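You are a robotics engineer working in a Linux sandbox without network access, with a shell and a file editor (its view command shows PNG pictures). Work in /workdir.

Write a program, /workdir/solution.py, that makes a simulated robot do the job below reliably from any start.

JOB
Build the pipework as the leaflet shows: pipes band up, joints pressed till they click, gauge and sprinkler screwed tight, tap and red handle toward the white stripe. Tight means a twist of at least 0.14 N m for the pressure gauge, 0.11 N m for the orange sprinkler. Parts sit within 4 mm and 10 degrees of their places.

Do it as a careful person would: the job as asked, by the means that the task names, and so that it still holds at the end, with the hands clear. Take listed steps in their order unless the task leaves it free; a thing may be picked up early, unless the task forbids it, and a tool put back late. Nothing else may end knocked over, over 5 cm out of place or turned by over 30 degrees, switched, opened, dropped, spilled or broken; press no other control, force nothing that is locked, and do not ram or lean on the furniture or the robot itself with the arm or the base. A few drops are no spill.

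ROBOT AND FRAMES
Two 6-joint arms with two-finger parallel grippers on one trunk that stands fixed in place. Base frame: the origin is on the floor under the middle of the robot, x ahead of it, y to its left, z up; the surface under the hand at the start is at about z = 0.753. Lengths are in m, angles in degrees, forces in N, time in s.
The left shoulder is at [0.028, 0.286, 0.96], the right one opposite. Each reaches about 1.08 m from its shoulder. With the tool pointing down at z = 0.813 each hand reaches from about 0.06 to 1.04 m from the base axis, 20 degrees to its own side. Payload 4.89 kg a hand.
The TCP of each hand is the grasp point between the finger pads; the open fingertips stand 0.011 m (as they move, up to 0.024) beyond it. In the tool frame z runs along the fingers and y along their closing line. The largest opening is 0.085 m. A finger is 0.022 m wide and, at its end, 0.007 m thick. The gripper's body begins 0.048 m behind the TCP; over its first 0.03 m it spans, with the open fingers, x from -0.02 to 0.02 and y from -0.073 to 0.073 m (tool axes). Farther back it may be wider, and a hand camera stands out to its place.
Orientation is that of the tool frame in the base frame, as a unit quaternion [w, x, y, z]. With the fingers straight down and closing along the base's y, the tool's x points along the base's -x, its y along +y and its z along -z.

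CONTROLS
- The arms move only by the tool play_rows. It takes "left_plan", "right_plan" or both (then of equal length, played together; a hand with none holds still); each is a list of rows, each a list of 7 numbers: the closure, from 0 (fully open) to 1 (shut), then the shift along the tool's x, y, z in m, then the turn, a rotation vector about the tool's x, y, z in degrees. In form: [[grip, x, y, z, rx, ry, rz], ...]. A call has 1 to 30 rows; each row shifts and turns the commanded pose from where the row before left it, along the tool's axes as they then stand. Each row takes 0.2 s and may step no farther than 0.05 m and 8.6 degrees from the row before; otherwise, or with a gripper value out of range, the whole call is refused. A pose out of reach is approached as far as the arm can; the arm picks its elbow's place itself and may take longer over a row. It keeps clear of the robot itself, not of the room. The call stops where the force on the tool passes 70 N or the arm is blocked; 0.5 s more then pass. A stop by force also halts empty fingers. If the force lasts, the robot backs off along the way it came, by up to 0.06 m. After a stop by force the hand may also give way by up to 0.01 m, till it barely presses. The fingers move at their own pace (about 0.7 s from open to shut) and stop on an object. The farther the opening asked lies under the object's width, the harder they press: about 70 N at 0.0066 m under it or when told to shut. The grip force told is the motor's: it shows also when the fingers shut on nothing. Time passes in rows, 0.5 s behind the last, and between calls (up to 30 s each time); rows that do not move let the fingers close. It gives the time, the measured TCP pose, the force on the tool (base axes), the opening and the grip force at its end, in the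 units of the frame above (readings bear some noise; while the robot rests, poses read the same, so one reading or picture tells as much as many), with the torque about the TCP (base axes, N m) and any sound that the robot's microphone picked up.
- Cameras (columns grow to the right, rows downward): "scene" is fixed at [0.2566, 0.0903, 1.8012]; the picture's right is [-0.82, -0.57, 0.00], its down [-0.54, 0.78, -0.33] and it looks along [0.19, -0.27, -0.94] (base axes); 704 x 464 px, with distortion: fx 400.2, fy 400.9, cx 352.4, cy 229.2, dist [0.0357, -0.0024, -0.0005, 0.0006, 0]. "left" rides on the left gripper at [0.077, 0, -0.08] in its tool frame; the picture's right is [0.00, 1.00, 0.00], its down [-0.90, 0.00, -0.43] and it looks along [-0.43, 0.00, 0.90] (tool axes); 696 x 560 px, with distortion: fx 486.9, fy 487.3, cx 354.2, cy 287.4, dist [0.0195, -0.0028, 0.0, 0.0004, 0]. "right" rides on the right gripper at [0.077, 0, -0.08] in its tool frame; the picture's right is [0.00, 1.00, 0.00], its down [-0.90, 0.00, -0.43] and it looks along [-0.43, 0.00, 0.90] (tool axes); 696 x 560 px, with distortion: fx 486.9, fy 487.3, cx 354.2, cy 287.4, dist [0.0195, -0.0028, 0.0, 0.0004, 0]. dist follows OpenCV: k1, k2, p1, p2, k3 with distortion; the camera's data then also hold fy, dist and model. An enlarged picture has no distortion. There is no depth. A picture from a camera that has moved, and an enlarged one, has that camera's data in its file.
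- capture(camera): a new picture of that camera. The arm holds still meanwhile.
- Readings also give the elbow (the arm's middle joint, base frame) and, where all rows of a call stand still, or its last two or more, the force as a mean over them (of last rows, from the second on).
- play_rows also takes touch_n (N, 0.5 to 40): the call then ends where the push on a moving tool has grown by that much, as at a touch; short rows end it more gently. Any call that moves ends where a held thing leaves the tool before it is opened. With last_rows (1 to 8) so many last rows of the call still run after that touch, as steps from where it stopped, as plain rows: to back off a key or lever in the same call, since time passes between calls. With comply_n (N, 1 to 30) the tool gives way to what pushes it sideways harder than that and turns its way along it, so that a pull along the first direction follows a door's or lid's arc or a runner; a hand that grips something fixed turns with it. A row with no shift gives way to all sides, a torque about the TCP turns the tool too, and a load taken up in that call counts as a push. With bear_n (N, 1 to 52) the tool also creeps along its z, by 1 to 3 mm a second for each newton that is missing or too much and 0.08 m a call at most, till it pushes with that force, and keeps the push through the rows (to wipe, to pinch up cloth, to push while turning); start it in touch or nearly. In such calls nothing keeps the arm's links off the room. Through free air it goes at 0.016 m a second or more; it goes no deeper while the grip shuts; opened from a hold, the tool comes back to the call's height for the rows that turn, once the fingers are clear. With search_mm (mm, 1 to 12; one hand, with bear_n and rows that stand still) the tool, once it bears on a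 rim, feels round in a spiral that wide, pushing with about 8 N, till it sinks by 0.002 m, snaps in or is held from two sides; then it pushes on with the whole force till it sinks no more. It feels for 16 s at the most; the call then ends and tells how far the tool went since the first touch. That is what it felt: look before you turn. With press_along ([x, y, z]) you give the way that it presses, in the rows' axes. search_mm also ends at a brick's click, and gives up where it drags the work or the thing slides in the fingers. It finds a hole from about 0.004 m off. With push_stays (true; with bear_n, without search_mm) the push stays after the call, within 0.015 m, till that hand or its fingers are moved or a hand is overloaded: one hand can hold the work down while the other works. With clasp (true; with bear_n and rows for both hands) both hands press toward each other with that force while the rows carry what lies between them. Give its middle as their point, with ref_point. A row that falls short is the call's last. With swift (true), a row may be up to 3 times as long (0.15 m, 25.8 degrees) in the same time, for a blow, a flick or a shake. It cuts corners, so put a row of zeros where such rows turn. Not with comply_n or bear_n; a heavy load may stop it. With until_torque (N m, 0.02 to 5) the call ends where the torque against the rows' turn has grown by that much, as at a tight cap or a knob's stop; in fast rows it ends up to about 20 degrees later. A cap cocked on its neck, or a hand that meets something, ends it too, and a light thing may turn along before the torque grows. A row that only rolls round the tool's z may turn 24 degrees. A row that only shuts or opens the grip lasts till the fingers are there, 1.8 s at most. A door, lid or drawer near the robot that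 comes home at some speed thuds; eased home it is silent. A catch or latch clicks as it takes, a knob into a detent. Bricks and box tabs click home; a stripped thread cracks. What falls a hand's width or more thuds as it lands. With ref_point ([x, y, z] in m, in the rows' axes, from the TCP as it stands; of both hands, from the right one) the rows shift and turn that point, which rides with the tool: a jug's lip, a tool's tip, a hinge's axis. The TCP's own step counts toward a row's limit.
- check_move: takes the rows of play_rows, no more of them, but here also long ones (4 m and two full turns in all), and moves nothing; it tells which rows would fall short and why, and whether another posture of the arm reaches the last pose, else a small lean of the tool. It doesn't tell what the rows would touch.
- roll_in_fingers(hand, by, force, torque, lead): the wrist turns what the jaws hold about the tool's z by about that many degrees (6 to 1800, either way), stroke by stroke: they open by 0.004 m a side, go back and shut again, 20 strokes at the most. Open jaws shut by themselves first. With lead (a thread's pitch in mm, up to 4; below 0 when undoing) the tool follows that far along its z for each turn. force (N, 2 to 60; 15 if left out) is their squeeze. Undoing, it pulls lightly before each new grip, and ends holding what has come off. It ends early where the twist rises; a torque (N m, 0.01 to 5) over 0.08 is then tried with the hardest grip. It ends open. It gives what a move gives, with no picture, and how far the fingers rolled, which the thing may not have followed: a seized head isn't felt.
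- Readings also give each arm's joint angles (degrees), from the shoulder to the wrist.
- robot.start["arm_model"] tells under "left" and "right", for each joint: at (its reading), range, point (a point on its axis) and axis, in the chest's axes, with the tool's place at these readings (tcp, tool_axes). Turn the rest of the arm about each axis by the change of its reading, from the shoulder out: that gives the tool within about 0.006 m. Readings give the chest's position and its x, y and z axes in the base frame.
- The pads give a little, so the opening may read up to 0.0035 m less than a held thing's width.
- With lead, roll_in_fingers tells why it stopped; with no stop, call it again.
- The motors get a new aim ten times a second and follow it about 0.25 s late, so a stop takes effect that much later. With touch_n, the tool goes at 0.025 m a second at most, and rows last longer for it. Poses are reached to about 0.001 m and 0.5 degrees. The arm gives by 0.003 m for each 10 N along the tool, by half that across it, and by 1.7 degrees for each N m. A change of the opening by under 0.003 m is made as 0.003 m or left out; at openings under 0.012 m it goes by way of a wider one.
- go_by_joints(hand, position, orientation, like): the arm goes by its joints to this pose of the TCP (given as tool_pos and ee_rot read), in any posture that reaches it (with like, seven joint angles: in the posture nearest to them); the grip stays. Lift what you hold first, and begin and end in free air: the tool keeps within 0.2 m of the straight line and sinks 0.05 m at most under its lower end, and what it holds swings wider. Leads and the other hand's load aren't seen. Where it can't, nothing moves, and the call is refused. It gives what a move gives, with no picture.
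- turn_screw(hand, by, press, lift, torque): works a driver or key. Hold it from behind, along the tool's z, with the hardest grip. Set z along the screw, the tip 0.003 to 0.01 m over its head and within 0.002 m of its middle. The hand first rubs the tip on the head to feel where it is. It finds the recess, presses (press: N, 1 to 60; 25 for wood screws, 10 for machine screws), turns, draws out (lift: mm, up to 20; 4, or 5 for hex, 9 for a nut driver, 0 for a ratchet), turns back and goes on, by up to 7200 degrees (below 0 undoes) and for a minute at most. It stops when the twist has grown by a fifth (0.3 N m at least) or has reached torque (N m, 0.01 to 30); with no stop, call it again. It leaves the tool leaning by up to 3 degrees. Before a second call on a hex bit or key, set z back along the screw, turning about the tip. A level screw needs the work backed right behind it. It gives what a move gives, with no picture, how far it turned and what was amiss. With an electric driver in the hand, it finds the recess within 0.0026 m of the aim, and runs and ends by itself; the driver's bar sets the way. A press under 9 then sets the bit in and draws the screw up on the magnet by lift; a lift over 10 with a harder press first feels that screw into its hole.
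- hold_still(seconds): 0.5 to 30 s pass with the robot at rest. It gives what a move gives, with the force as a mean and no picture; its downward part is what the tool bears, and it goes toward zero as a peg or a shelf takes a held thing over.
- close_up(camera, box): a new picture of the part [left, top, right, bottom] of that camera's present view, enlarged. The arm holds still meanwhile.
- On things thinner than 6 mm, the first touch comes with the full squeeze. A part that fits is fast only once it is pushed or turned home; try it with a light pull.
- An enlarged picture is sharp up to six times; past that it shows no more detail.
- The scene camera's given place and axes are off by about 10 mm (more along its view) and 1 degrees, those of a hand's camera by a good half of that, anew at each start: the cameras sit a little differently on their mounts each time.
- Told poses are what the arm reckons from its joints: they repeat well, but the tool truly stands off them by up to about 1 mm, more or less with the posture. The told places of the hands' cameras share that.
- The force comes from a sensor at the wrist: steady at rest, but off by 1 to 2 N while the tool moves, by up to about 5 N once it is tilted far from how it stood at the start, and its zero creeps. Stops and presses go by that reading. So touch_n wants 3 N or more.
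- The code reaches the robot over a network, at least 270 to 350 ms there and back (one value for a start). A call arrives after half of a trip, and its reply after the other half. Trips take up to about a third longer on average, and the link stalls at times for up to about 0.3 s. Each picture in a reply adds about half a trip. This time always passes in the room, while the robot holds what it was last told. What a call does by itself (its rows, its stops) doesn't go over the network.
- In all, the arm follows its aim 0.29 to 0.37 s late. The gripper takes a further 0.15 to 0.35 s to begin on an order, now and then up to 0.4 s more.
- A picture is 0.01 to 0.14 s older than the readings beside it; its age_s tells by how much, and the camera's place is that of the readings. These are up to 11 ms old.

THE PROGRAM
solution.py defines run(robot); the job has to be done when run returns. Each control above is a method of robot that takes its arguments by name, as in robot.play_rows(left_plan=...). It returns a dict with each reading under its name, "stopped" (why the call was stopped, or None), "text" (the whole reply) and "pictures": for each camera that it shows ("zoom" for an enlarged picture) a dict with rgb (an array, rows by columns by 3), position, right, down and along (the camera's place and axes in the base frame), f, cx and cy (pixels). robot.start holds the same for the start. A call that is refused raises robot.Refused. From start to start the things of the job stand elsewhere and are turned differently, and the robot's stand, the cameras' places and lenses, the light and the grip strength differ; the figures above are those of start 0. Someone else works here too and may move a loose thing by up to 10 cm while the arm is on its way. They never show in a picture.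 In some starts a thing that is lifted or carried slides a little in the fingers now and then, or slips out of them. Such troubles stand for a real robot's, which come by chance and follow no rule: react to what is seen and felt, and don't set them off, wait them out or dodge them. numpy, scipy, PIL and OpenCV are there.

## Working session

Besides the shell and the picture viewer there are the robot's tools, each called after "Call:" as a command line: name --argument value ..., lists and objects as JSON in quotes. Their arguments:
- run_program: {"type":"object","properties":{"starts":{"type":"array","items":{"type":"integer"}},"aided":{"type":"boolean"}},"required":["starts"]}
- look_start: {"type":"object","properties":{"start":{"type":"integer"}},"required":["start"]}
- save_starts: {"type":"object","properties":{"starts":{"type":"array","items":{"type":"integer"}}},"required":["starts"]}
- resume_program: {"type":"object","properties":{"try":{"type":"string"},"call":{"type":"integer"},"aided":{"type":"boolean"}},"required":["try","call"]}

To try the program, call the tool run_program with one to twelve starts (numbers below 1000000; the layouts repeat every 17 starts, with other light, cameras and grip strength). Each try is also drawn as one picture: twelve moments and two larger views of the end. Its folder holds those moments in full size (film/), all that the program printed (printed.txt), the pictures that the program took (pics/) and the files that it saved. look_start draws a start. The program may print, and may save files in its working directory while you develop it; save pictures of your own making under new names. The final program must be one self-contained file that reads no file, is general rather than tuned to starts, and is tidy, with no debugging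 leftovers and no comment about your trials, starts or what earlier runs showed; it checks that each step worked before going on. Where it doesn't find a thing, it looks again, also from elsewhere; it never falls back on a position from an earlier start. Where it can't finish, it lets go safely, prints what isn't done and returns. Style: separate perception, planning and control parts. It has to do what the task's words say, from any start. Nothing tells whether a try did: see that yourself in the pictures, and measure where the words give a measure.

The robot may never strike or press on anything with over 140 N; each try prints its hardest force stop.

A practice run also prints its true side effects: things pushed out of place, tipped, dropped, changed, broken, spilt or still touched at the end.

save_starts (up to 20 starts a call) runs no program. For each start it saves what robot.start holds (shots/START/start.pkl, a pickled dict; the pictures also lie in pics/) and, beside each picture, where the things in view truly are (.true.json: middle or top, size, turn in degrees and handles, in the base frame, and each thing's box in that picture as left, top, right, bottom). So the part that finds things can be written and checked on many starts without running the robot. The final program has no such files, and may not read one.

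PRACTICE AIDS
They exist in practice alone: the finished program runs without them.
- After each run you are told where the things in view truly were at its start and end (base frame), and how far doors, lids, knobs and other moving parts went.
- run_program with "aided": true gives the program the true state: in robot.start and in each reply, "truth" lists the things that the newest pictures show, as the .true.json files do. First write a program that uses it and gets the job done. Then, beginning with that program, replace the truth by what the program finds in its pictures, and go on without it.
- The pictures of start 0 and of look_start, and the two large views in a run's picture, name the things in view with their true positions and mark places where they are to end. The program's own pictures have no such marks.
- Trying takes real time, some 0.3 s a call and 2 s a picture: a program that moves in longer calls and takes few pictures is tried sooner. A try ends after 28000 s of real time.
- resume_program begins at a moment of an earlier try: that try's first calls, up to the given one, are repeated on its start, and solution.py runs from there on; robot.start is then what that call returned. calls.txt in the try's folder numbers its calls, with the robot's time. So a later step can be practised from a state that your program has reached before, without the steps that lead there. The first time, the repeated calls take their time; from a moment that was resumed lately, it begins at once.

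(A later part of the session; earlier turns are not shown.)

Call:
run_program --starts '[340,341,342,344,345,346,347,348,349,350,351,356]'

```text
start 340: the program ran to its end; ended at 899 s after 338 calls; force stops 0; side effects: none; picture: runs/032_start340/film.png
truly, at the start (base frame, m): pipe header middle [0.599, -0.173, 0.784], turned -141.0 degrees; red-banded pipe middle [0.549, 0.084, 0.804], turned -84.0 degrees; white stop valve middle [0.646, -0.379, 0.797], turned -91.0 degrees; yellow-banded pipe middle [0.535, 0.223, 0.794], turned -84.0 degrees; elbow tap middle [0.613, -0.513, 0.817], turned -92.0 degrees; blue-banded pipe middle [0.648, 0.094, 0.799], turned -84.0 degrees; threaded socket middle [0.449, -0.38, 0.774], turned 96.0 degrees; pressure gauge middle [0.576, -0.377, 0.784], turned -91.0 degrees; green-banded pipe middle [0.634, 0.233, 0.819], turned -84.0 degrees; white reducer middle [0.413, -0.409, 0.766], turned 100.0 degrees; thin riser pipe middle [0.641, 0.164, 0.801], turned -84.0 degrees; orange sprinkler middle [0.506, -0.54, 0.782], turned 158.0 degrees; black-banded pipe middle [0.542, 0.153, 0.811], turned -84.0 degrees; pipe end cap middle [0.501, -0.375, 0.777], turned -91.0 degrees; pipe board middle [0.592, 0.159, 0.766], turned -84.0 degrees; fittings board middle [0.579, -0.447, 0.778], turned -91.0 degrees
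truly, at the end (base frame, m): pipe header middle [0.597, -0.174, 0.784], turned -142.0 degrees; red-banded pipe middle [0.686, -0.106, 0.838], turned -97.0 degrees; white stop valve middle [0.68, -0.098, 0.891], turned -143.0 degrees; yellow-banded pipe middle [0.686, -0.105, 0.934], turned -113.0 degrees; elbow tap middle [0.656, -0.067, 0.98], turned -143.0 degrees; blue-banded pipe middle [0.626, -0.151, 0.833], turned -97.0 degrees; threaded socket middle [0.626, -0.151, 0.869], turned 95.0 degrees; pressure gauge middle [0.626, -0.151, 0.896], turned -45.0 degrees; green-banded pipe middle [0.567, -0.197, 0.853], turned -127.0 degrees; white reducer middle [0.567, -0.197, 0.912], turned 56.0 degrees; thin riser pipe middle [0.567, -0.197, 0.953], turned -112.0 degrees; orange sprinkler middle [0.567, -0.197, 0.998], turned -158.0 degrees; black-banded pipe middle [0.507, -0.243, 0.845], turned -113.0 degrees; pipe end cap middle [0.507, -0.243, 0.888], turned -83.0 degrees
truly, parts that move: brown mailer left front ear turns from 90 (shut) to 0 (open) degrees: -0 at the start, -0 to -0 on the way, -0 at the end; brown mailer right outer wall turns from 90 (shut) to 0 (open) degrees: -0 at the start, -0 to -0 on the way, -0 at the end; brown mailer left inner wall turns from 90 (shut) to 0 (open) degrees: 0 at the start, 0 to 0 on the way, 0 at the end
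The pipework is built.

start 341: the program ran to its end; ended at 1010 s after 384 calls; force stops 0; side effects: none; picture: runs/032_start341/film.png
truly, at the start (base frame, m): pipe header middle [0.665, 0.102, 0.778], turned -87.0 degrees; red-banded pipe middle [0.491, 0.332, 0.798], turned -91.0 degrees; white stop valve middle [0.792, -0.094, 0.791], turned -75.0 degrees; yellow-banded pipe middle [0.493, 0.472, 0.788], turned -91.0 degrees; elbow tap middle [0.798, -0.232, 0.811], turned -75.0 degrees; blue-banded pipe middle [0.591, 0.33, 0.793], turned -91.0 degrees; threaded socket middle [0.763, -0.185, 0.773], turned 180.0 degrees; pressure gauge middle [0.724, -0.112, 0.778], turned -75.0 degrees; green-banded pipe middle [0.593, 0.47, 0.813], turned -91.0 degrees; white reducer middle [0.716, -0.277, 0.771], turned 25.0 degrees; thin riser pipe middle [0.592, 0.4, 0.795], turned -91.0 degrees; orange sprinkler middle [0.601, -0.284, 0.761], turned -76.0 degrees; black-banded pipe middle [0.492, 0.402, 0.805], turned -91.0 degrees; pipe end cap middle [0.652, -0.132, 0.771], turned -75.0 degrees; pipe board middle [0.542, 0.401, 0.76], turned -91.0 degrees; fittings board middle [0.747, -0.179, 0.772], turned -75.0 degrees
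truly, at the end (base frame, m): pipe header middle [0.665, 0.102, 0.778], turned -88.0 degrees; red-banded pipe middle [0.661, 0.214, 0.832], turned -103.0 degrees; white stop valve middle [0.651, 0.214, 0.885], turned -88.0 degrees; yellow-banded pipe middle [0.66, 0.214, 0.928], turned -118.0 degrees; elbow tap middle [0.611, 0.212, 0.974], turned -88.0 degrees; blue-banded pipe middle [0.663, 0.139, 0.827], turned -103.0 degrees; threaded socket middle [0.663, 0.139, 0.863], turned 47.0 degrees; pressure gauge middle [0.663, 0.139, 0.89], turned -51.0 degrees; green-banded pipe middle [0.666, 0.064, 0.847], turned -133.0 degrees; white reducer middle [0.666, 0.064, 0.906], turned 61.0 degrees; thin riser pipe middle [0.666, 0.064, 0.947], turned -116.0 degrees; orange sprinkler middle [0.666, 0.064, 0.992], turned 36.0 degrees; black-banded pipe middle [0.669, -0.011, 0.839], turned -132.0 degrees; pipe end cap middle [0.669, -0.011, 0.882], turned -73.0 degrees
The pipework is built.

start 342: the program ran to its end; ended at 933 s after 352 calls; force stops 0; side effects: none; picture: runs/032_start342/film.png
truly, at the start (base frame, m): pipe header middle [0.482, 0.054, 0.787], turned 78.0 degrees; red-banded pipe middle [0.455, 0.28, 0.807], turned -65.0 degrees; white stop valve middle [0.611, -0.171, 0.8], turned -82.0 degrees; yellow-banded pipe middle [0.394, 0.407, 0.797], turned -65.0 degrees; elbow tap middle [0.6, -0.308, 0.821], turned -82.0 degrees; blue-banded pipe middle [0.545, 0.323, 0.802], turned -65.0 degrees; threaded socket middle [0.63, -0.239, 0.786], turned -82.0 degrees; pressure gauge middle [0.541, -0.18, 0.787], turned -82.0 degrees; green-banded pipe middle [0.485, 0.45, 0.822], turned -65.0 degrees; white reducer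 middle [0.496, -0.244, 0.78], turned 165.0 degrees; thin riser pipe middle [0.515, 0.386, 0.804], turned -65.0 degrees; orange sprinkler middle [0.501, -0.349, 0.785], turned 157.0 degrees; black-banded pipe middle [0.424, 0.343, 0.814], turned -65.0 degrees; pipe end cap middle [0.467, -0.19, 0.78], turned -82.0 degrees; pipework leaflet middle [0.824, 0.103, 0.888], turned -74.0 degrees; pipe board middle [0.47, 0.365, 0.769], turned -65.0 degrees
truly, at the end (base frame, m): pipe header middle [0.482, 0.054, 0.787], turned 78.0 degrees; red-banded pipe middle [0.458, -0.056, 0.841], turned -102.0 degrees; white stop valve middle [0.467, -0.058, 0.894], turned 78.0 degrees; yellow-banded pipe middle [0.457, -0.056, 0.937], turned -117.0 degrees; elbow tap middle [0.505, -0.066, 0.983], turned 78.0 degrees; blue-banded pipe middle [0.474, 0.018, 0.836], turned -102.0 degrees; threaded socket middle [0.474, 0.018, 0.872], turned -65.0 degrees; pressure gauge middle [0.474, 0.018, 0.899], turned -52.0 degrees; green-banded pipe middle [0.49, 0.091, 0.856], turned -102.0 degrees; white reducer middle [0.49, 0.091, 0.915], turned 78.0 degrees; thin riser pipe middle [0.49, 0.091, 0.957], turned -102.0 degrees; orange sprinkler middle [0.49, 0.091, 1.001], turned -12.0 degrees; black-banded pipe middle [0.506, 0.164, 0.848], turned -87.0 degrees; pipe end cap middle [0.506, 0.164, 0.891], turned -57.0 degrees
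The pipework is built.

start 344: the program ran to its end; ended at 938 s after 358 calls; force stops 0; side effects: none; picture: runs/032_start344/film.png
truly, at the start (base frame, m): pipe header middle [0.621, -0.085, 0.786], turned 50.0 degrees; red-banded pipe middle [0.57, 0.151, 0.805], turned -90.0 degrees; white stop valve middle [0.707, -0.322, 0.798], turned -95.0 degrees; yellow-banded pipe middle [0.57, 0.291, 0.795], turned -90.0 degrees; elbow tap middle [0.667, -0.454, 0.819], turned -95.0 degrees; blue-banded pipe middle [0.67, 0.151, 0.8], turned -90.0 degrees; threaded socket middle [0.54, -0.47, 0.781], turned -151.0 degrees; pressure gauge middle [0.637, -0.316, 0.786], turned -95.0 degrees; green-banded pipe middle [0.67, 0.291, 0.82], turned -90.0 degrees; white reducer middle [0.452, -0.413, 0.768], turned -163.0 degrees; thin riser pipe middle [0.67, 0.221, 0.803], turned -90.0 degrees; orange sprinkler middle [0.503, -0.33, 0.772], turned -108.0 degrees; black-banded pipe middle [0.57, 0.221, 0.813], turned -90.0 degrees; pipe end cap middle [0.563, -0.31, 0.778], turned -95.0 degrees; pipe board middle [0.62, 0.221, 0.768], turned -90.0 degrees; fittings board middle [0.637, -0.386, 0.779], turned -95.0 degrees
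truly, at the end (base frame, m): pipe header middle [0.62, -0.084, 0.786], turned 49.0 degrees; red-banded pipe middle [0.546, -0.168, 0.839], turned -116.0 degrees; white stop valve middle [0.553, -0.175, 0.893], turned 49.0 degrees; yellow-banded pipe middle [0.546, -0.168, 0.936], turned -131.0 degrees; elbow tap middle [0.583, -0.2, 0.982], turned 49.0 degrees; blue-banded pipe middle [0.595, -0.112, 0.834], turned -117.0 degrees; threaded socket middle [0.595, -0.112, 0.871], turned 4.0 degrees; pressure gauge middle [0.595, -0.112, 0.897], turned -65.0 degrees; green-banded pipe middle [0.645, -0.055, 0.854], turned -116.0 degrees; white reducer middle [0.645, -0.055, 0.914], turned -133.0 degrees; thin riser pipe middle [0.645, -0.055, 0.955], turned -116.0 degrees; orange sprinkler middle [0.645, -0.055, 1.0], turned -87.0 degrees; black-banded pipe middle [0.694, 0.001, 0.847], turned -101.0 degrees; pipe end cap middle [0.694, 0.001, 0.89], turned -71.0 degrees
truly, parts that move: brown mailer front wall turns from 90 (shut) to 0 (open) degrees: 0 at the start, 0 to 0 on the way, 0 at the end
The pipework is built.

start 345: the program ran to its end; ended at 1002 s after 379 calls; force stops 0; side effects: none; picture: runs/032_start345/film.png
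truly, at the start (base frame, m): pipe header middle [0.598, 0.061, 0.79], turned 95.0 degrees; red-banded pipe middle [0.618, 0.3, 0.809], turned -71.0 degrees; white stop valve middle [0.759, -0.157, 0.802], turned -89.0 degrees; yellow-banded pipe middle [0.573, 0.432, 0.799], turned -71.0 degrees; elbow tap middle [0.732, -0.293, 0.823], turned -89.0 degrees; blue-banded pipe middle [0.713, 0.332, 0.804], turned -71.0 degrees; threaded socket middle [0.779, -0.235, 0.784], turned 79.0 degrees; pressure gauge middle [0.689, -0.159, 0.789], turned -89.0 degrees; green-banded pipe middle [0.668, 0.464, 0.824], turned -71.0 degrees; white reducer middle [0.588, -0.225, 0.783], turned -176.0 degrees; thin riser pipe middle [0.691, 0.398, 0.807], turned -71.0 degrees; orange sprinkler middle [0.635, -0.269, 0.787], turned -76.0 degrees; black-banded pipe middle [0.596, 0.366, 0.817], turned -71.0 degrees; pipe end cap middle [0.614, -0.16, 0.782], turned -89.0 degrees; fittings board middle [0.695, -0.229, 0.783], turned -89.0 degrees; pipe board middle [0.643, 0.382, 0.772], turned -71.0 degrees
truly, at the end (base frame, m): pipe header middle [0.598, 0.061, 0.79], turned 95.0 degrees; red-banded pipe middle [0.609, -0.051, 0.843], turned -100.0 degrees; white stop valve middle [0.618, -0.05, 0.896], turned 95.0 degrees; yellow-banded pipe middle [0.609, -0.051, 0.939], turned -114.0 degrees; blue-banded pipe middle [0.601, 0.023, 0.838], turned -100.0 degrees; threaded socket middle [0.601, 0.023, 0.874], turned -163.0 degrees; pressure gauge middle [0.601, 0.023, 0.901], turned -63.0 degrees; green-banded pipe middle [0.594, 0.098, 0.858], turned -99.0 degrees; white reducer middle [0.594, 0.098, 0.917], turned 71.0 degrees; thin riser pipe middle [0.594, 0.098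, 0.959], turned -100.0 degrees; orange sprinkler middle [0.594, 0.098, 1.004], turned -50.0 degrees; black-banded pipe middle [0.587, 0.173, 0.851], turned -85.0 degrees; pipe end cap middle [0.587, 0.173, 0.893], turned -70.0 degrees
The pipework is built.

start 346: the program ran to its end; ended at 1014 s after 392 calls; force stops 0; side effects: none; picture: runs/032_start346/film.png
truly, at the start (base frame, m): pipe header middle [0.699, -0.097, 0.786], turned -33.0 degrees; red-banded pipe middle [0.609, 0.164, 0.805], turned -83.0 degrees; white stop valve middle [0.767, -0.318, 0.798], turned -87.0 degrees; yellow-banded pipe middle [0.593, 0.303, 0.795], turned -83.0 degrees; elbow tap middle [0.744, -0.454, 0.819], turned -87.0 degrees; blue-banded pipe middle [0.709, 0.175, 0.8], turned -83.0 degrees; threaded socket middle [0.78, -0.387, 0.784], turned -87.0 degrees; pressure gauge middle [0.696, -0.321, 0.786], turned -87.0 degrees; green-banded pipe middle [0.693, 0.315, 0.82], turned -83.0 degrees; white reducer middle [0.645, -0.496, 0.779], turned 127.0 degrees; thin riser pipe middle [0.701, 0.245, 0.803], turned -83.0 degrees; orange sprinkler middle [0.569, -0.433, 0.772], turned -171.0 degrees; black-banded pipe middle [0.601, 0.234, 0.813], turned -83.0 degrees; pipe end cap middle [0.622, -0.325, 0.778], turned -87.0 degrees; pipe board middle [0.651, 0.239, 0.768], turned -83.0 degrees; fittings board middle [0.705, -0.391, 0.779], turned -87.0 degrees
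truly, at the end (base frame, m): pipe header middle [0.696, -0.097, 0.786], turned -33.0 degrees; white stop valve middle [0.596, -0.044, 0.893], turned -33.0 degrees; elbow tap middle [0.575, -0.077, 0.982], turned -33.0 degrees; threaded socket middle [0.664, -0.076, 0.871], turned -45.0 degrees; pressure gauge middle [0.664, -0.076, 0.897], turned -60.0 degrees; green-banded pipe middle [0.727, -0.117, 0.855], turned -108.0 degrees; white reducer middle [0.727, -0.117, 0.914], turned 57.0 degrees; thin riser pipe middle [0.727, -0.117, 0.955], turned -108.0 degrees; orange sprinkler middle [0.727, -0.117, 1.0], turned -138.0 degrees; black-banded pipe middle [0.79, -0.158, 0.847], turned -93.0 degrees; pipe end cap middle [0.79, -0.158, 0.89], turned -78.0 degrees
Trying afresh: the tap slipped out of the fingers.
The pipework is built.

start 347: the program ran to its end; ended at 951 s after 363 calls; force stops 0; side effects: none; picture: runs/032_start347/film.png
truly, at the start (base frame, m): pipe header middle [0.667, -0.063, 0.778], turned 142.0 degrees; red-banded pipe middle [0.591, 0.187, 0.798], turned -75.0 degrees; white stop valve middle [0.782, -0.25, 0.791], turned -83.0 degrees; yellow-banded pipe middle [0.554, 0.322, 0.788], turned -75.0 degrees; elbow tap middle [0.769, -0.388, 0.812], turned -83.0 degrees; blue-banded pipe middle [0.688, 0.213, 0.793], turned -75.0 degrees; threaded socket middle [0.8, -0.319, 0.777], turned -83.0 degrees; pressure gauge middle [0.712, -0.259, 0.778], turned -83.0 degrees; green-banded pipe middle [0.651, 0.348, 0.813], turned -75.0 degrees; white reducer middle [0.59, -0.403, 0.76], turned -7.0 degrees; thin riser pipe middle [0.669, 0.281, 0.795], turned -75.0 degrees; orange sprinkler middle [0.582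, -0.306, 0.769], turned 17.0 degrees; black-banded pipe middle [0.573, 0.254, 0.805], turned -75.0 degrees; pipe end cap middle [0.638, -0.267, 0.771], turned -83.0 degrees; pipe board middle [0.621, 0.267, 0.76], turned -75.0 degrees; fittings board middle [0.726, -0.328, 0.772], turned -83.0 degrees
truly, at the end (base frame, m): pipe header middle [0.667, -0.063, 0.778], turned 142.0 degrees; red-banded pipe middle [0.756, -0.132, 0.832], turned -98.0 degrees; white stop valve middle [0.762, -0.124, 0.885], turned 143.0 degrees; yellow-banded pipe middle [0.756, -0.132, 0.928], turned 6.0 degrees; elbow tap middle [0.786, -0.093, 0.974], turned 142.0 degrees; blue-banded pipe middle [0.697, -0.086, 0.827], turned -109.0 degrees; threaded socket middle [0.697, -0.086, 0.863], turned -61.0 degrees; pressure gauge middle [0.697, -0.086, 0.89], turned 88.0 degrees; green-banded pipe middle [0.638, -0.04, 0.847], turned -113.0 degrees; white reducer middle [0.638, -0.04, 0.906], turned -163.0 degrees; thin riser pipe middle [0.638, -0.04, 0.948], turned -98.0 degrees; orange sprinkler middle [0.638, -0.04, 0.992], turned 51.0 degrees; black-banded pipe middle [0.578, 0.005, 0.839], turned -98.0 degrees; pipe end cap middle [0.578, 0.005, 0.882], turned -52.0 degrees
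The pipework is built.

start 348: the program ran to its end; ended at 1050 s after 409 calls; force stops 0; side effects: none; picture: runs/032_start348/film.png
truly, at the start (base frame, m): pipe header middle [0.678, -0.198, 0.774], turned -46.0 degrees; red-banded pipe middle [0.62, 0.065, 0.793], turned -119.0 degrees; white stop valve middle [0.722, -0.429, 0.786], turned -104.0 degrees; yellow-banded pipe middle [0.687, 0.188, 0.783], turned -119.0 degrees; elbow tap middle [0.66, -0.552, 0.807], turned -104.0 degrees; blue-banded pipe middle [0.708, 0.018, 0.788], turned -119.0 degrees; threaded socket middle [0.721, -0.487, 0.769], turned 97.0 degrees; pressure gauge middle [0.653, -0.411, 0.774], turned -104.0 degrees; green-banded pipe middle [0.775, 0.141, 0.808], turned -119.0 degrees; white reducer middle [0.658, -0.489, 0.767], turned -123.0 degrees; thin riser pipe middle [0.741, 0.079, 0.791], turned -119.0 degrees; orange sprinkler middle [0.557, -0.496, 0.771], turned -125.0 degrees; black-banded pipe middle [0.653, 0.127, 0.801], turned -119.0 degrees; pipe end cap middle [0.581, -0.393, 0.766], turned -104.0 degrees; fittings board middle [0.641, -0.481, 0.767], turned -104.0 degrees; pipe board middle [0.697, 0.103, 0.756], turned -119.0 degrees
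truly, at the end (base frame, m): pipe header middle [0.678, -0.198, 0.774], turned -46.0 degrees; white stop valve middle [0.593, -0.123, 0.881], turned -46.0 degrees; elbow tap middle [0.565, -0.15, 0.97], turned -46.0 degrees; pressure gauge middle [0.652, -0.17, 0.885], turned 35.0 degrees; green-banded pipe middle [0.704, -0.225, 0.843], turned 149.0 degrees; white reducer middle [0.704, -0.225, 0.902], turned 149.0 degrees; thin riser pipe middle [0.704, -0.225, 0.943], turned -136.0 degrees; orange sprinkler middle [0.704, -0.225, 0.988], turned 45.0 degrees; black-banded pipe middle [0.756, -0.279, 0.835], turned -151.0 degrees; pipe end cap middle [0.756, -0.279, 0.878], turned -91.0 degrees
The pipework is built.

start 349: the program ran to its end; ended at 1003 s after 394 calls; force stops 0; side effects: none; picture: runs/032_start349/film.png
truly, at the start (base frame, m): pipe header middle [0.571, 0.139, 0.778], turned -61.0 degrees; red-banded pipe middle [0.452, 0.392, 0.798], turned -75.0 degrees; white stop valve middle [0.701, -0.063, 0.791], turned -78.0 degrees; yellow-banded pipe middle [0.416, 0.527, 0.788], turned -75.0 degrees; elbow tap middle [0.702, -0.201, 0.811], turned -78.0 degrees; blue-banded pipe middle [0.549, 0.417, 0.793], turned -75.0 degrees; threaded socket middle [0.708, -0.128, 0.773], turned -29.0 degrees; pressure gauge middle [0.633, -0.078, 0.778], turned -78.0 degrees; green-banded pipe middle [0.513, 0.553, 0.813], turned -75.0 degrees; white reducer middle [0.597, -0.16, 0.771], turned 45.0 degrees; thin riser pipe middle [0.531, 0.485, 0.795], turned -75.0 degrees; orange sprinkler middle [0.555, -0.246, 0.776], turned 101.0 degrees; black-banded pipe middle [0.434, 0.459, 0.805], turned -75.0 degrees; pipe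 end cap middle [0.559, -0.094, 0.771], turned -78.0 degrees; fittings board middle [0.653, -0.145, 0.771], turned -78.0 degrees; pipe board middle [0.483, 0.472, 0.76], turned -75.0 degrees
truly, at the end (base frame, m): pipe header middle [0.571, 0.138, 0.778], turned -61.0 degrees; red-banded pipe middle [0.517, 0.237, 0.832], turned -91.0 degrees; white stop valve middle [0.508, 0.233, 0.885], turned -61.0 degrees; yellow-banded pipe middle [0.517, 0.237, 0.928], turned -121.0 degrees; elbow tap middle [0.474, 0.214, 0.974], turned -61.0 degrees; blue-banded pipe middle [0.553, 0.171, 0.827], turned -106.0 degrees; threaded socket middle [0.553, 0.171, 0.863], turned 44.0 degrees; pressure gauge middle [0.553, 0.171, 0.889], turned -38.0 degrees; green-banded pipe middle [0.589, 0.106, 0.847], turned -121.0 degrees; white reducer middle [0.589, 0.106, 0.906], turned 58.0 degrees; thin riser pipe middle [0.589, 0.106, 0.947], turned -121.0 degrees; orange sprinkler middle [0.589, 0.106, 0.992], turned 133.0 degrees; black-banded pipe middle [0.625, 0.04, 0.839], turned -121.0 degrees; pipe end cap middle [0.625, 0.04, 0.882], turned -76.0 degrees
The pipework is built.

start 350: the program ran to its end; ended at 962 s after 378 calls; force stops 0; side effects: none; picture: runs/032_start350/film.png
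truly, at the start (base frame, m): pipe header middle [0.583, 0.145, 0.776], turned 176.0 degrees; red-banded pipe middle [0.432, 0.321, 0.795], turned -78.0 degrees; white stop valve middle [0.664, -0.066, 0.788], turned -78.0 degrees; yellow-banded pipe middle [0.403, 0.458, 0.785], turned -78.0 degrees; elbow tap middle [0.663, -0.204, 0.809], turned -78.0 degrees; blue-banded pipe middle [0.53, 0.342, 0.79], turned -78.0 degrees; threaded socket middle [0.676, -0.12, 0.77], turned -173.0 degrees; pressure gauge middle [0.596, -0.08, 0.775], turned -78.0 degrees; green-banded pipe middle [0.501, 0.479, 0.81], turned -78.0 degrees; white reducer middle [0.619, -0.269, 0.765], turned -3.0 degrees; thin riser pipe middle [0.516, 0.41, 0.793], turned -78.0 degrees; orange sprinkler middle [0.458, -0.217, 0.759], turned 91.0 degrees; black-banded pipe middle [0.418, 0.39, 0.803], turned -78.0 degrees; pipe end cap middle [0.522, -0.095, 0.768], turned -78.0 degrees; fittings board middle [0.615, -0.148, 0.769], turned -78.0 degrees; pipe board middle [0.467, 0.4, 0.758], turned -78.0 degrees
truly, at the end (base frame, m): pipe header middle [0.583, 0.145, 0.776], turned 176.0 degrees; red-banded pipe middle [0.695, 0.136, 0.829], turned -94.0 degrees; white stop valve middle [0.696, 0.146, 0.882], turned 175.0 degrees; yellow-banded pipe middle [0.695, 0.136, 0.925], turned -124.0 degrees; elbow tap middle [0.699, 0.185, 0.972], turned 175.0 degrees; blue-banded pipe middle [0.62, 0.142, 0.824], turned -94.0 degrees; threaded socket middle [0.62, 0.142, 0.86], turned 85.0 degrees; pressure gauge middle [0.62, 0.142, 0.887], turned -58.0 degrees; green-banded pipe middle [0.546, 0.148, 0.844], turned -124.0 degrees; white reducer middle [0.546, 0.148, 0.903], turned 81.0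 degrees; thin riser pipe middle [0.546, 0.148, 0.945], turned -110.0 degrees; orange sprinkler middle [0.546, 0.148, 0.99], turned 99.0 degrees; black-banded pipe middle [0.471, 0.154, 0.837], turned -110.0 degrees; pipe end cap middle [0.471, 0.154, 0.879], turned -49.0 degrees
The pipework is built.

start 351: the program ran to its end; ended at 1007 s after 372 calls; force stops 0; side effects: none; picture: runs/032_start351/film.png
truly, at the start (base frame, m): pipe header middle [0.625, 0.101, 0.785], turned 153.0 degrees; red-banded pipe middle [0.511, 0.309, 0.804], turned -71.0 degrees; white stop valve middle [0.716, -0.114, 0.797], turned -78.0 degrees; yellow-banded pipe middle [0.465, 0.441, 0.794], turned -71.0 degrees; elbow tap middle [0.714, -0.252, 0.818], turned -78.0 degrees; blue-banded pipe middle [0.605, 0.342, 0.799], turned -71.0 degrees; threaded socket middle [0.531, -0.217, 0.773], turned 116.0 degrees; pressure gauge middle [0.647, -0.128, 0.785], turned -78.0 degrees; green-banded pipe middle [0.559, 0.474, 0.819], turned -71.0 degrees; white reducer middle [0.588, -0.211, 0.778], turned -144.0 degrees; thin riser pipe middle [0.582, 0.408, 0.802], turned -71.0 degrees; orange sprinkler middle [0.526, -0.287, 0.768], turned -81.0 degrees; black-banded pipe middle [0.488, 0.375, 0.812], turned -71.0 degrees; pipe end cap middle [0.573, -0.144, 0.777], turned -78.0 degrees; pipe board middle [0.535, 0.391, 0.767], turned -71.0 degrees; fittings board middle [0.666, -0.196, 0.778], turned -78.0 degrees
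truly, at the end (base frame, m): pipe header middle [0.625, 0.101, 0.785], turned 152.0 degrees; red-banded pipe middle [0.725, 0.049, 0.838], turned -88.0 degrees; white stop valve middle [0.73, 0.058, 0.891], turned 153.0 degrees; yellow-banded pipe middle [0.725, 0.049, 0.935], turned -117.0 degrees; elbow tap middle [0.748, 0.093, 0.981], turned 152.0 degrees; blue-banded pipe middle [0.659, 0.084, 0.833], turned -87.0 degrees; threaded socket middle [0.659, 0.084, 0.87], turned 43.0 degrees; pressure gauge middle [0.659, 0.084, 0.896], turned -52.0 degrees; green-banded pipe middle [0.592, 0.119, 0.853], turned -102.0 degrees; white reducer middle [0.592, 0.119, 0.913], turned 78.0 degrees; thin riser pipe middle [0.592, 0.119, 0.954], turned -103.0 degrees; orange sprinkler middle [0.592, 0.119, 0.999], turned -98.0 degrees; black-banded pipe middle [0.526, 0.153, 0.846], turned -103.0 degrees; pipe end cap middle [0.526, 0.153, 0.889], turned -57.0 degrees
The pipework is built.

start 356: the program ran to its end; ended at 1017 s after 391 calls; force stops 0; side effects: none; picture: runs/032_start356/film.png
truly, at the start (base frame, m): pipe header middle [0.646, 0.101, 0.78], turned -138.0 degrees; red-banded pipe middle [0.506, 0.333, 0.8], turned -94.0 degrees; white stop valve middle [0.721, -0.161, 0.793], turned -86.0 degrees; yellow-banded pipe middle [0.515, 0.473, 0.79], turned -94.0 degrees; elbow tap middle [0.702, -0.298, 0.813], turned -86.0 degrees; blue-banded pipe middle [0.606, 0.326, 0.795], turned -94.0 degrees; threaded socket middle [0.522, -0.206, 0.764], turned 10.0 degrees; pressure gauge middle [0.651, -0.166, 0.78], turned -86.0 degrees; green-banded pipe middle [0.615, 0.466, 0.815], turned -94.0 degrees; white reducer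 middle [0.485, -0.298, 0.763], turned 175.0 degrees; thin riser pipe middle [0.611, 0.396, 0.797], turned -94.0 degrees; orange sprinkler middle [0.662, -0.227, 0.778], turned 150.0 degrees; black-banded pipe middle [0.511, 0.403, 0.807], turned -94.0 degrees; pipe end cap middle [0.576, -0.172, 0.773], turned -86.0 degrees; pipe board middle [0.561, 0.4, 0.762], turned -94.0 degrees; fittings board middle [0.661, -0.236, 0.773], turned -86.0 degrees
truly, at the end (base frame, m): pipe header middle [0.645, 0.099, 0.78], turned -138.0 degrees; red-banded pipe middle [0.729, 0.175, 0.834], turned -108.0 degrees; white stop valve middle [0.722, 0.182, 0.887], turned -138.0 degrees; yellow-banded pipe middle [0.728, 0.175, 0.93], turned -124.0 degrees; elbow tap middle [0.695, 0.212, 0.976], turned -138.0 degrees; blue-banded pipe middle [0.673, 0.125, 0.829], turned -108.0 degrees; threaded socket middle [0.673, 0.125, 0.865], turned 86.0 degrees; pressure gauge middle [0.673, 0.125, 0.891], turned -94.0 degrees; green-banded pipe middle [0.618, 0.074, 0.849], turned -138.0 degrees; white reducer middle [0.618, 0.074, 0.908], turned -94.0 degrees; thin riser pipe middle [0.618, 0.074, 0.949], turned -123.0 degrees; orange sprinkler middle [0.618, 0.074, 0.994], turned -72.0 degrees; black-banded pipe middle [0.562, 0.024, 0.841], turned -138.0 degrees; pipe end cap middle [0.562, 0.024, 0.884], turned -63.0 degrees
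The pipework is built.
```

```bash
cd /workdir && cmp solution.py final_032.py && echo same && wc -l solution.py && ls runs | tail -20 && grep -nE "open\(|np\.load|pickle|truth|imread|imwrite|\.save\(" solution.py | head
```

```text
same
2289 solution.py
031_start227
031_start237
031_start271
031_start273
031_start290
031_start307
031_start309
031_start339
032_start340
032_start341
032_start342
032_start344
032_start345
032_start346
032_start347
032_start348
032_start349
032_start350
032_start351
032_start356
```

View /workdir/runs/032_start345/film.png

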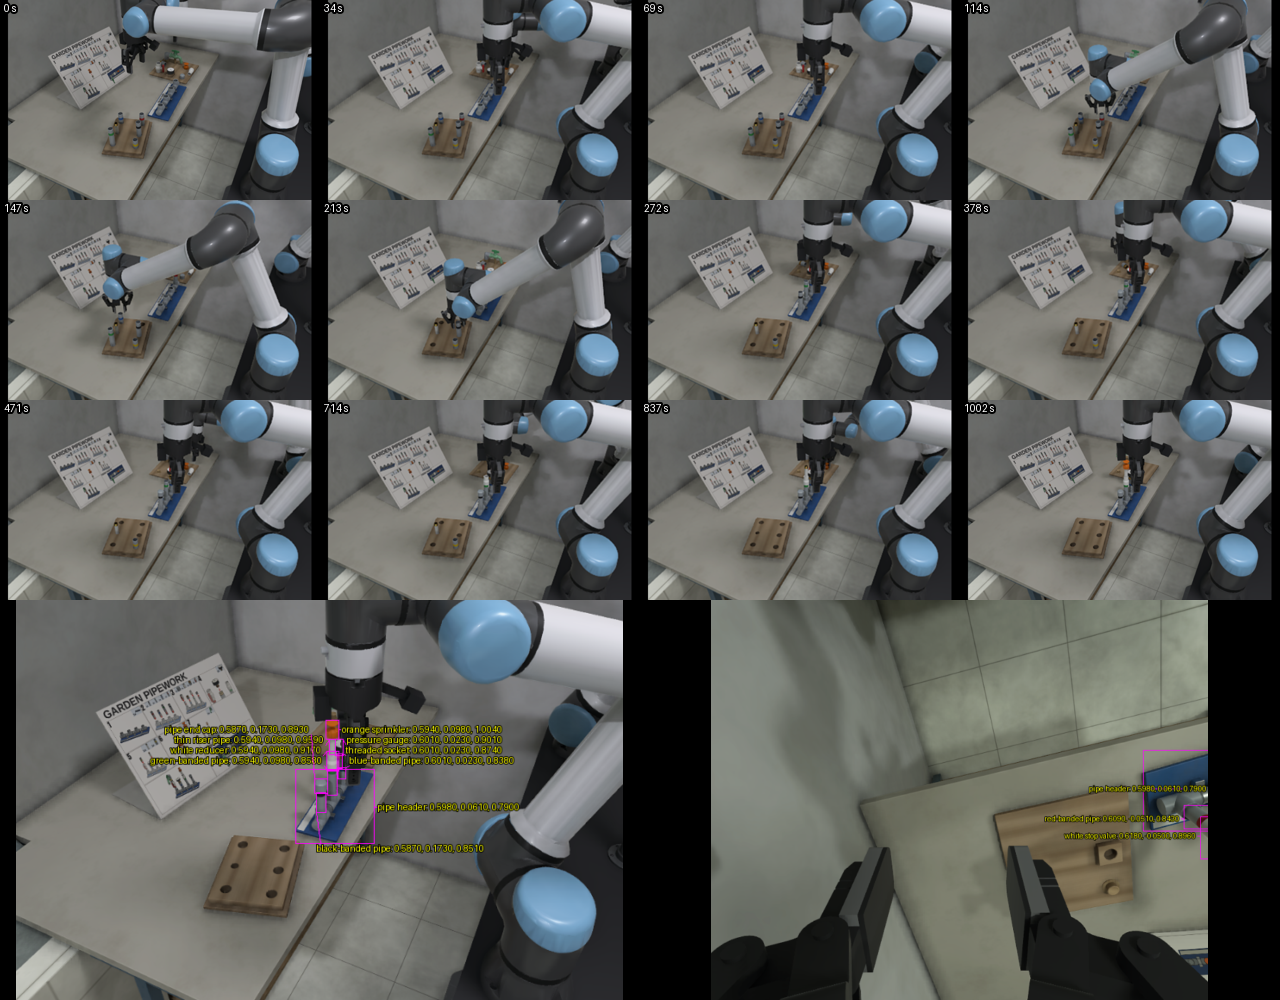

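```bash
cd /workdir/runs/032_start345 && ls && tail -15 printed.txt && ls pics | grep png | tail -12 && ls film && tail -15 calls.txt
```

```text
calls.txt
film
film.png
pics
printed.txt
solution.py
The pipework is built.
365_left.png
373_left.png
377_right.png
379_right.png
381_right.png
383_right.png
391_right.png
399_right.png
410_right.png
412_right.png
419_right.png
427_right.png
00_0s.png
01_34s.png
02_69s.png
03_114s.png
04_147s.png
05_213s.png
06_272s.png
07_378s.png
08_471s.png
09_714s.png
10_837s.png
11_1002s.png
365 964.8 s play_rows
366 966.6 s play_rows
367 973.8 s play_rows
368 976.4 s play_rows
369 976.8 s capture
370 979.1 s play_rows
371 982.0 s play_rows
372 983.8 s play_rows
373 985.7 s play_rows
374 987.7 s play_rows
375 990.6 s play_rows
376 991.0 s capture
377 998.3 s play_rows
378 1000.0 s play_rows
379 1001.4 s play_rows
```

```bash
cd /workdir/runs/032_start345 && python3 -c "
from PIL import Image, ImageDraw
import glob
fs=sorted(glob.glob('pics/*.png'))[-8:]
W,H=696,560
im=Image.new('RGB',(W*3,H*2))
for i,f in enumerate(fs[-6:]):
    a=Image.open(f).convert('RGB'); ImageDraw.Draw(a).text((5,5),f,fill=(255,255,0)); im.paste(a,((i%3)*W,(i//3)*H))
im.save('/tmp/last345.png')
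"
```

```text
(no output)
```

View /tmp/last345.png

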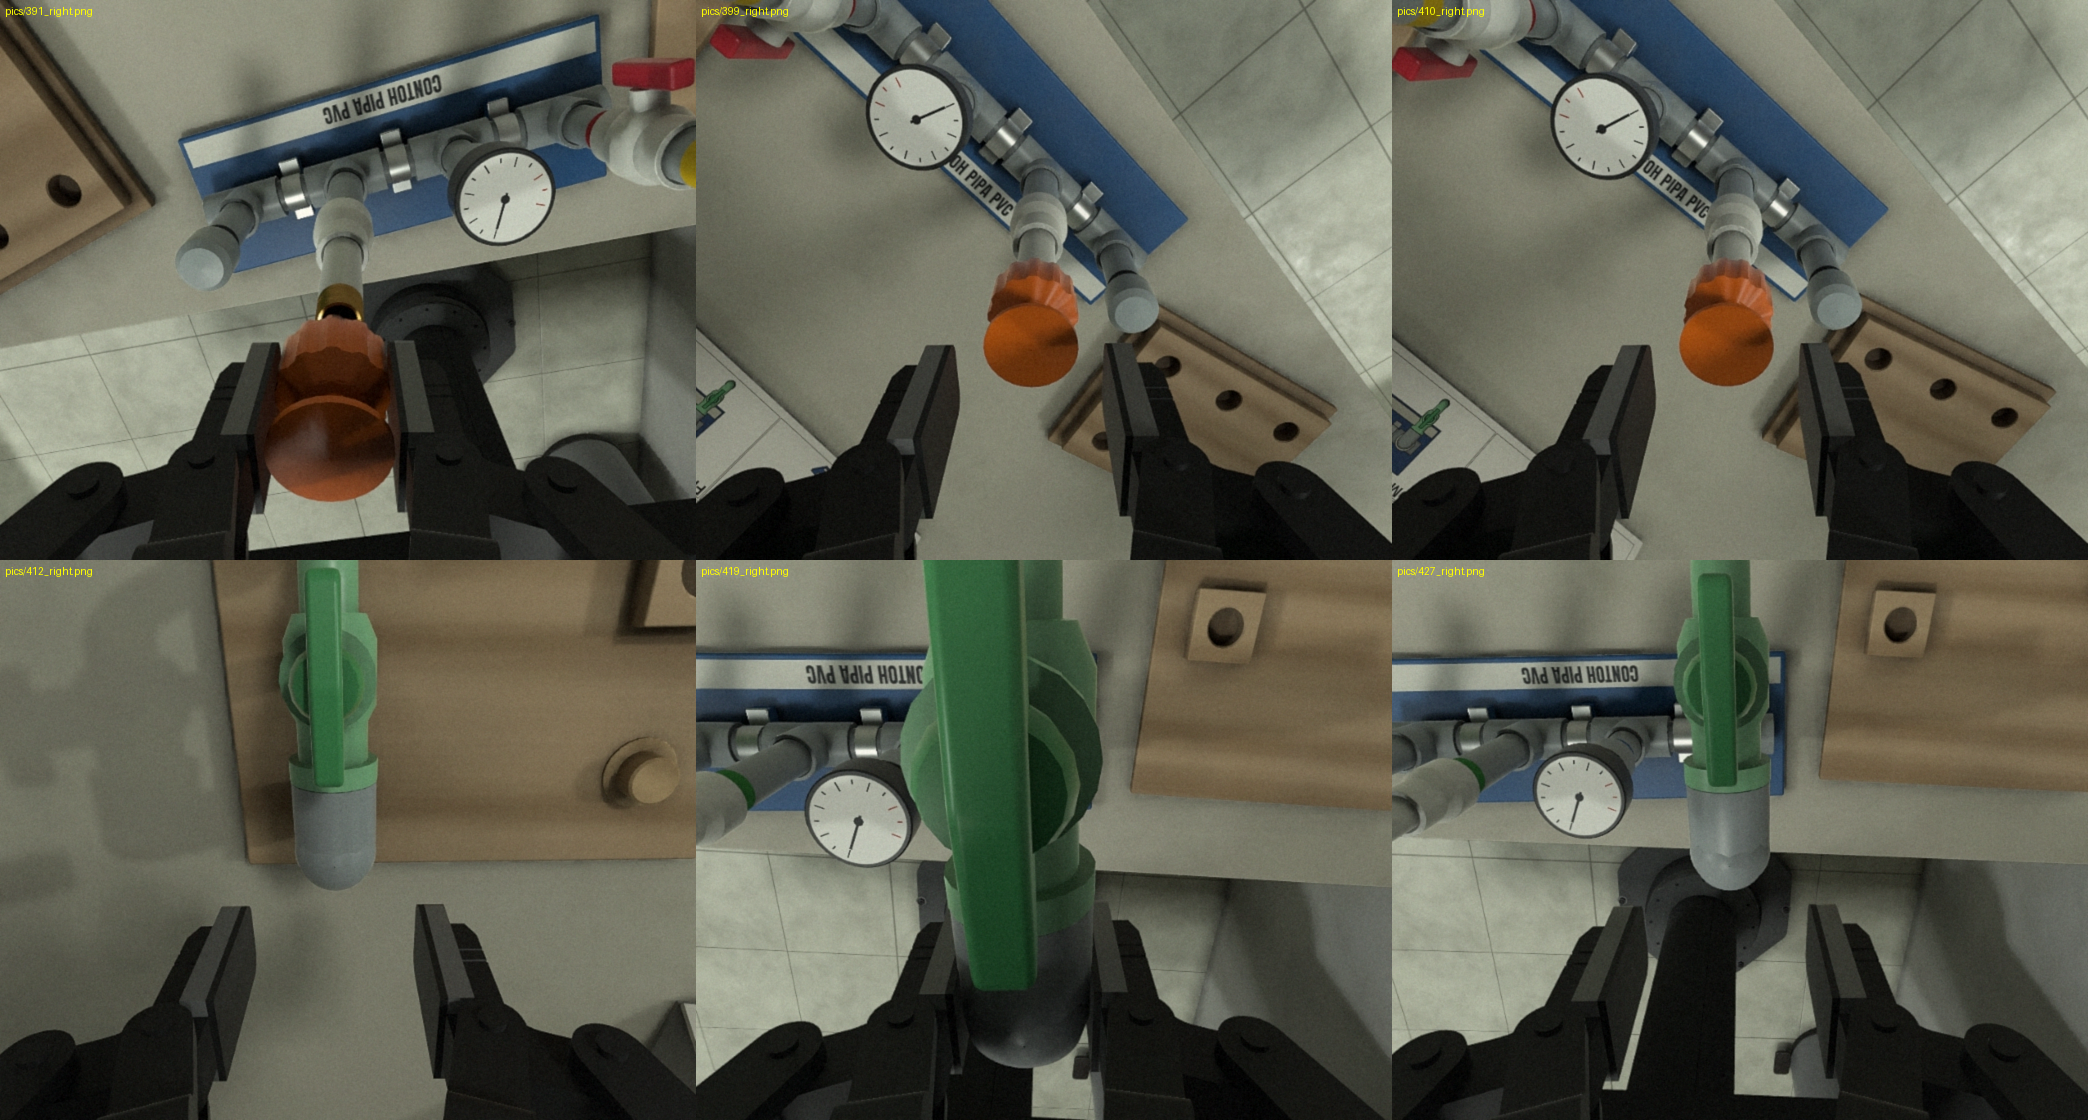

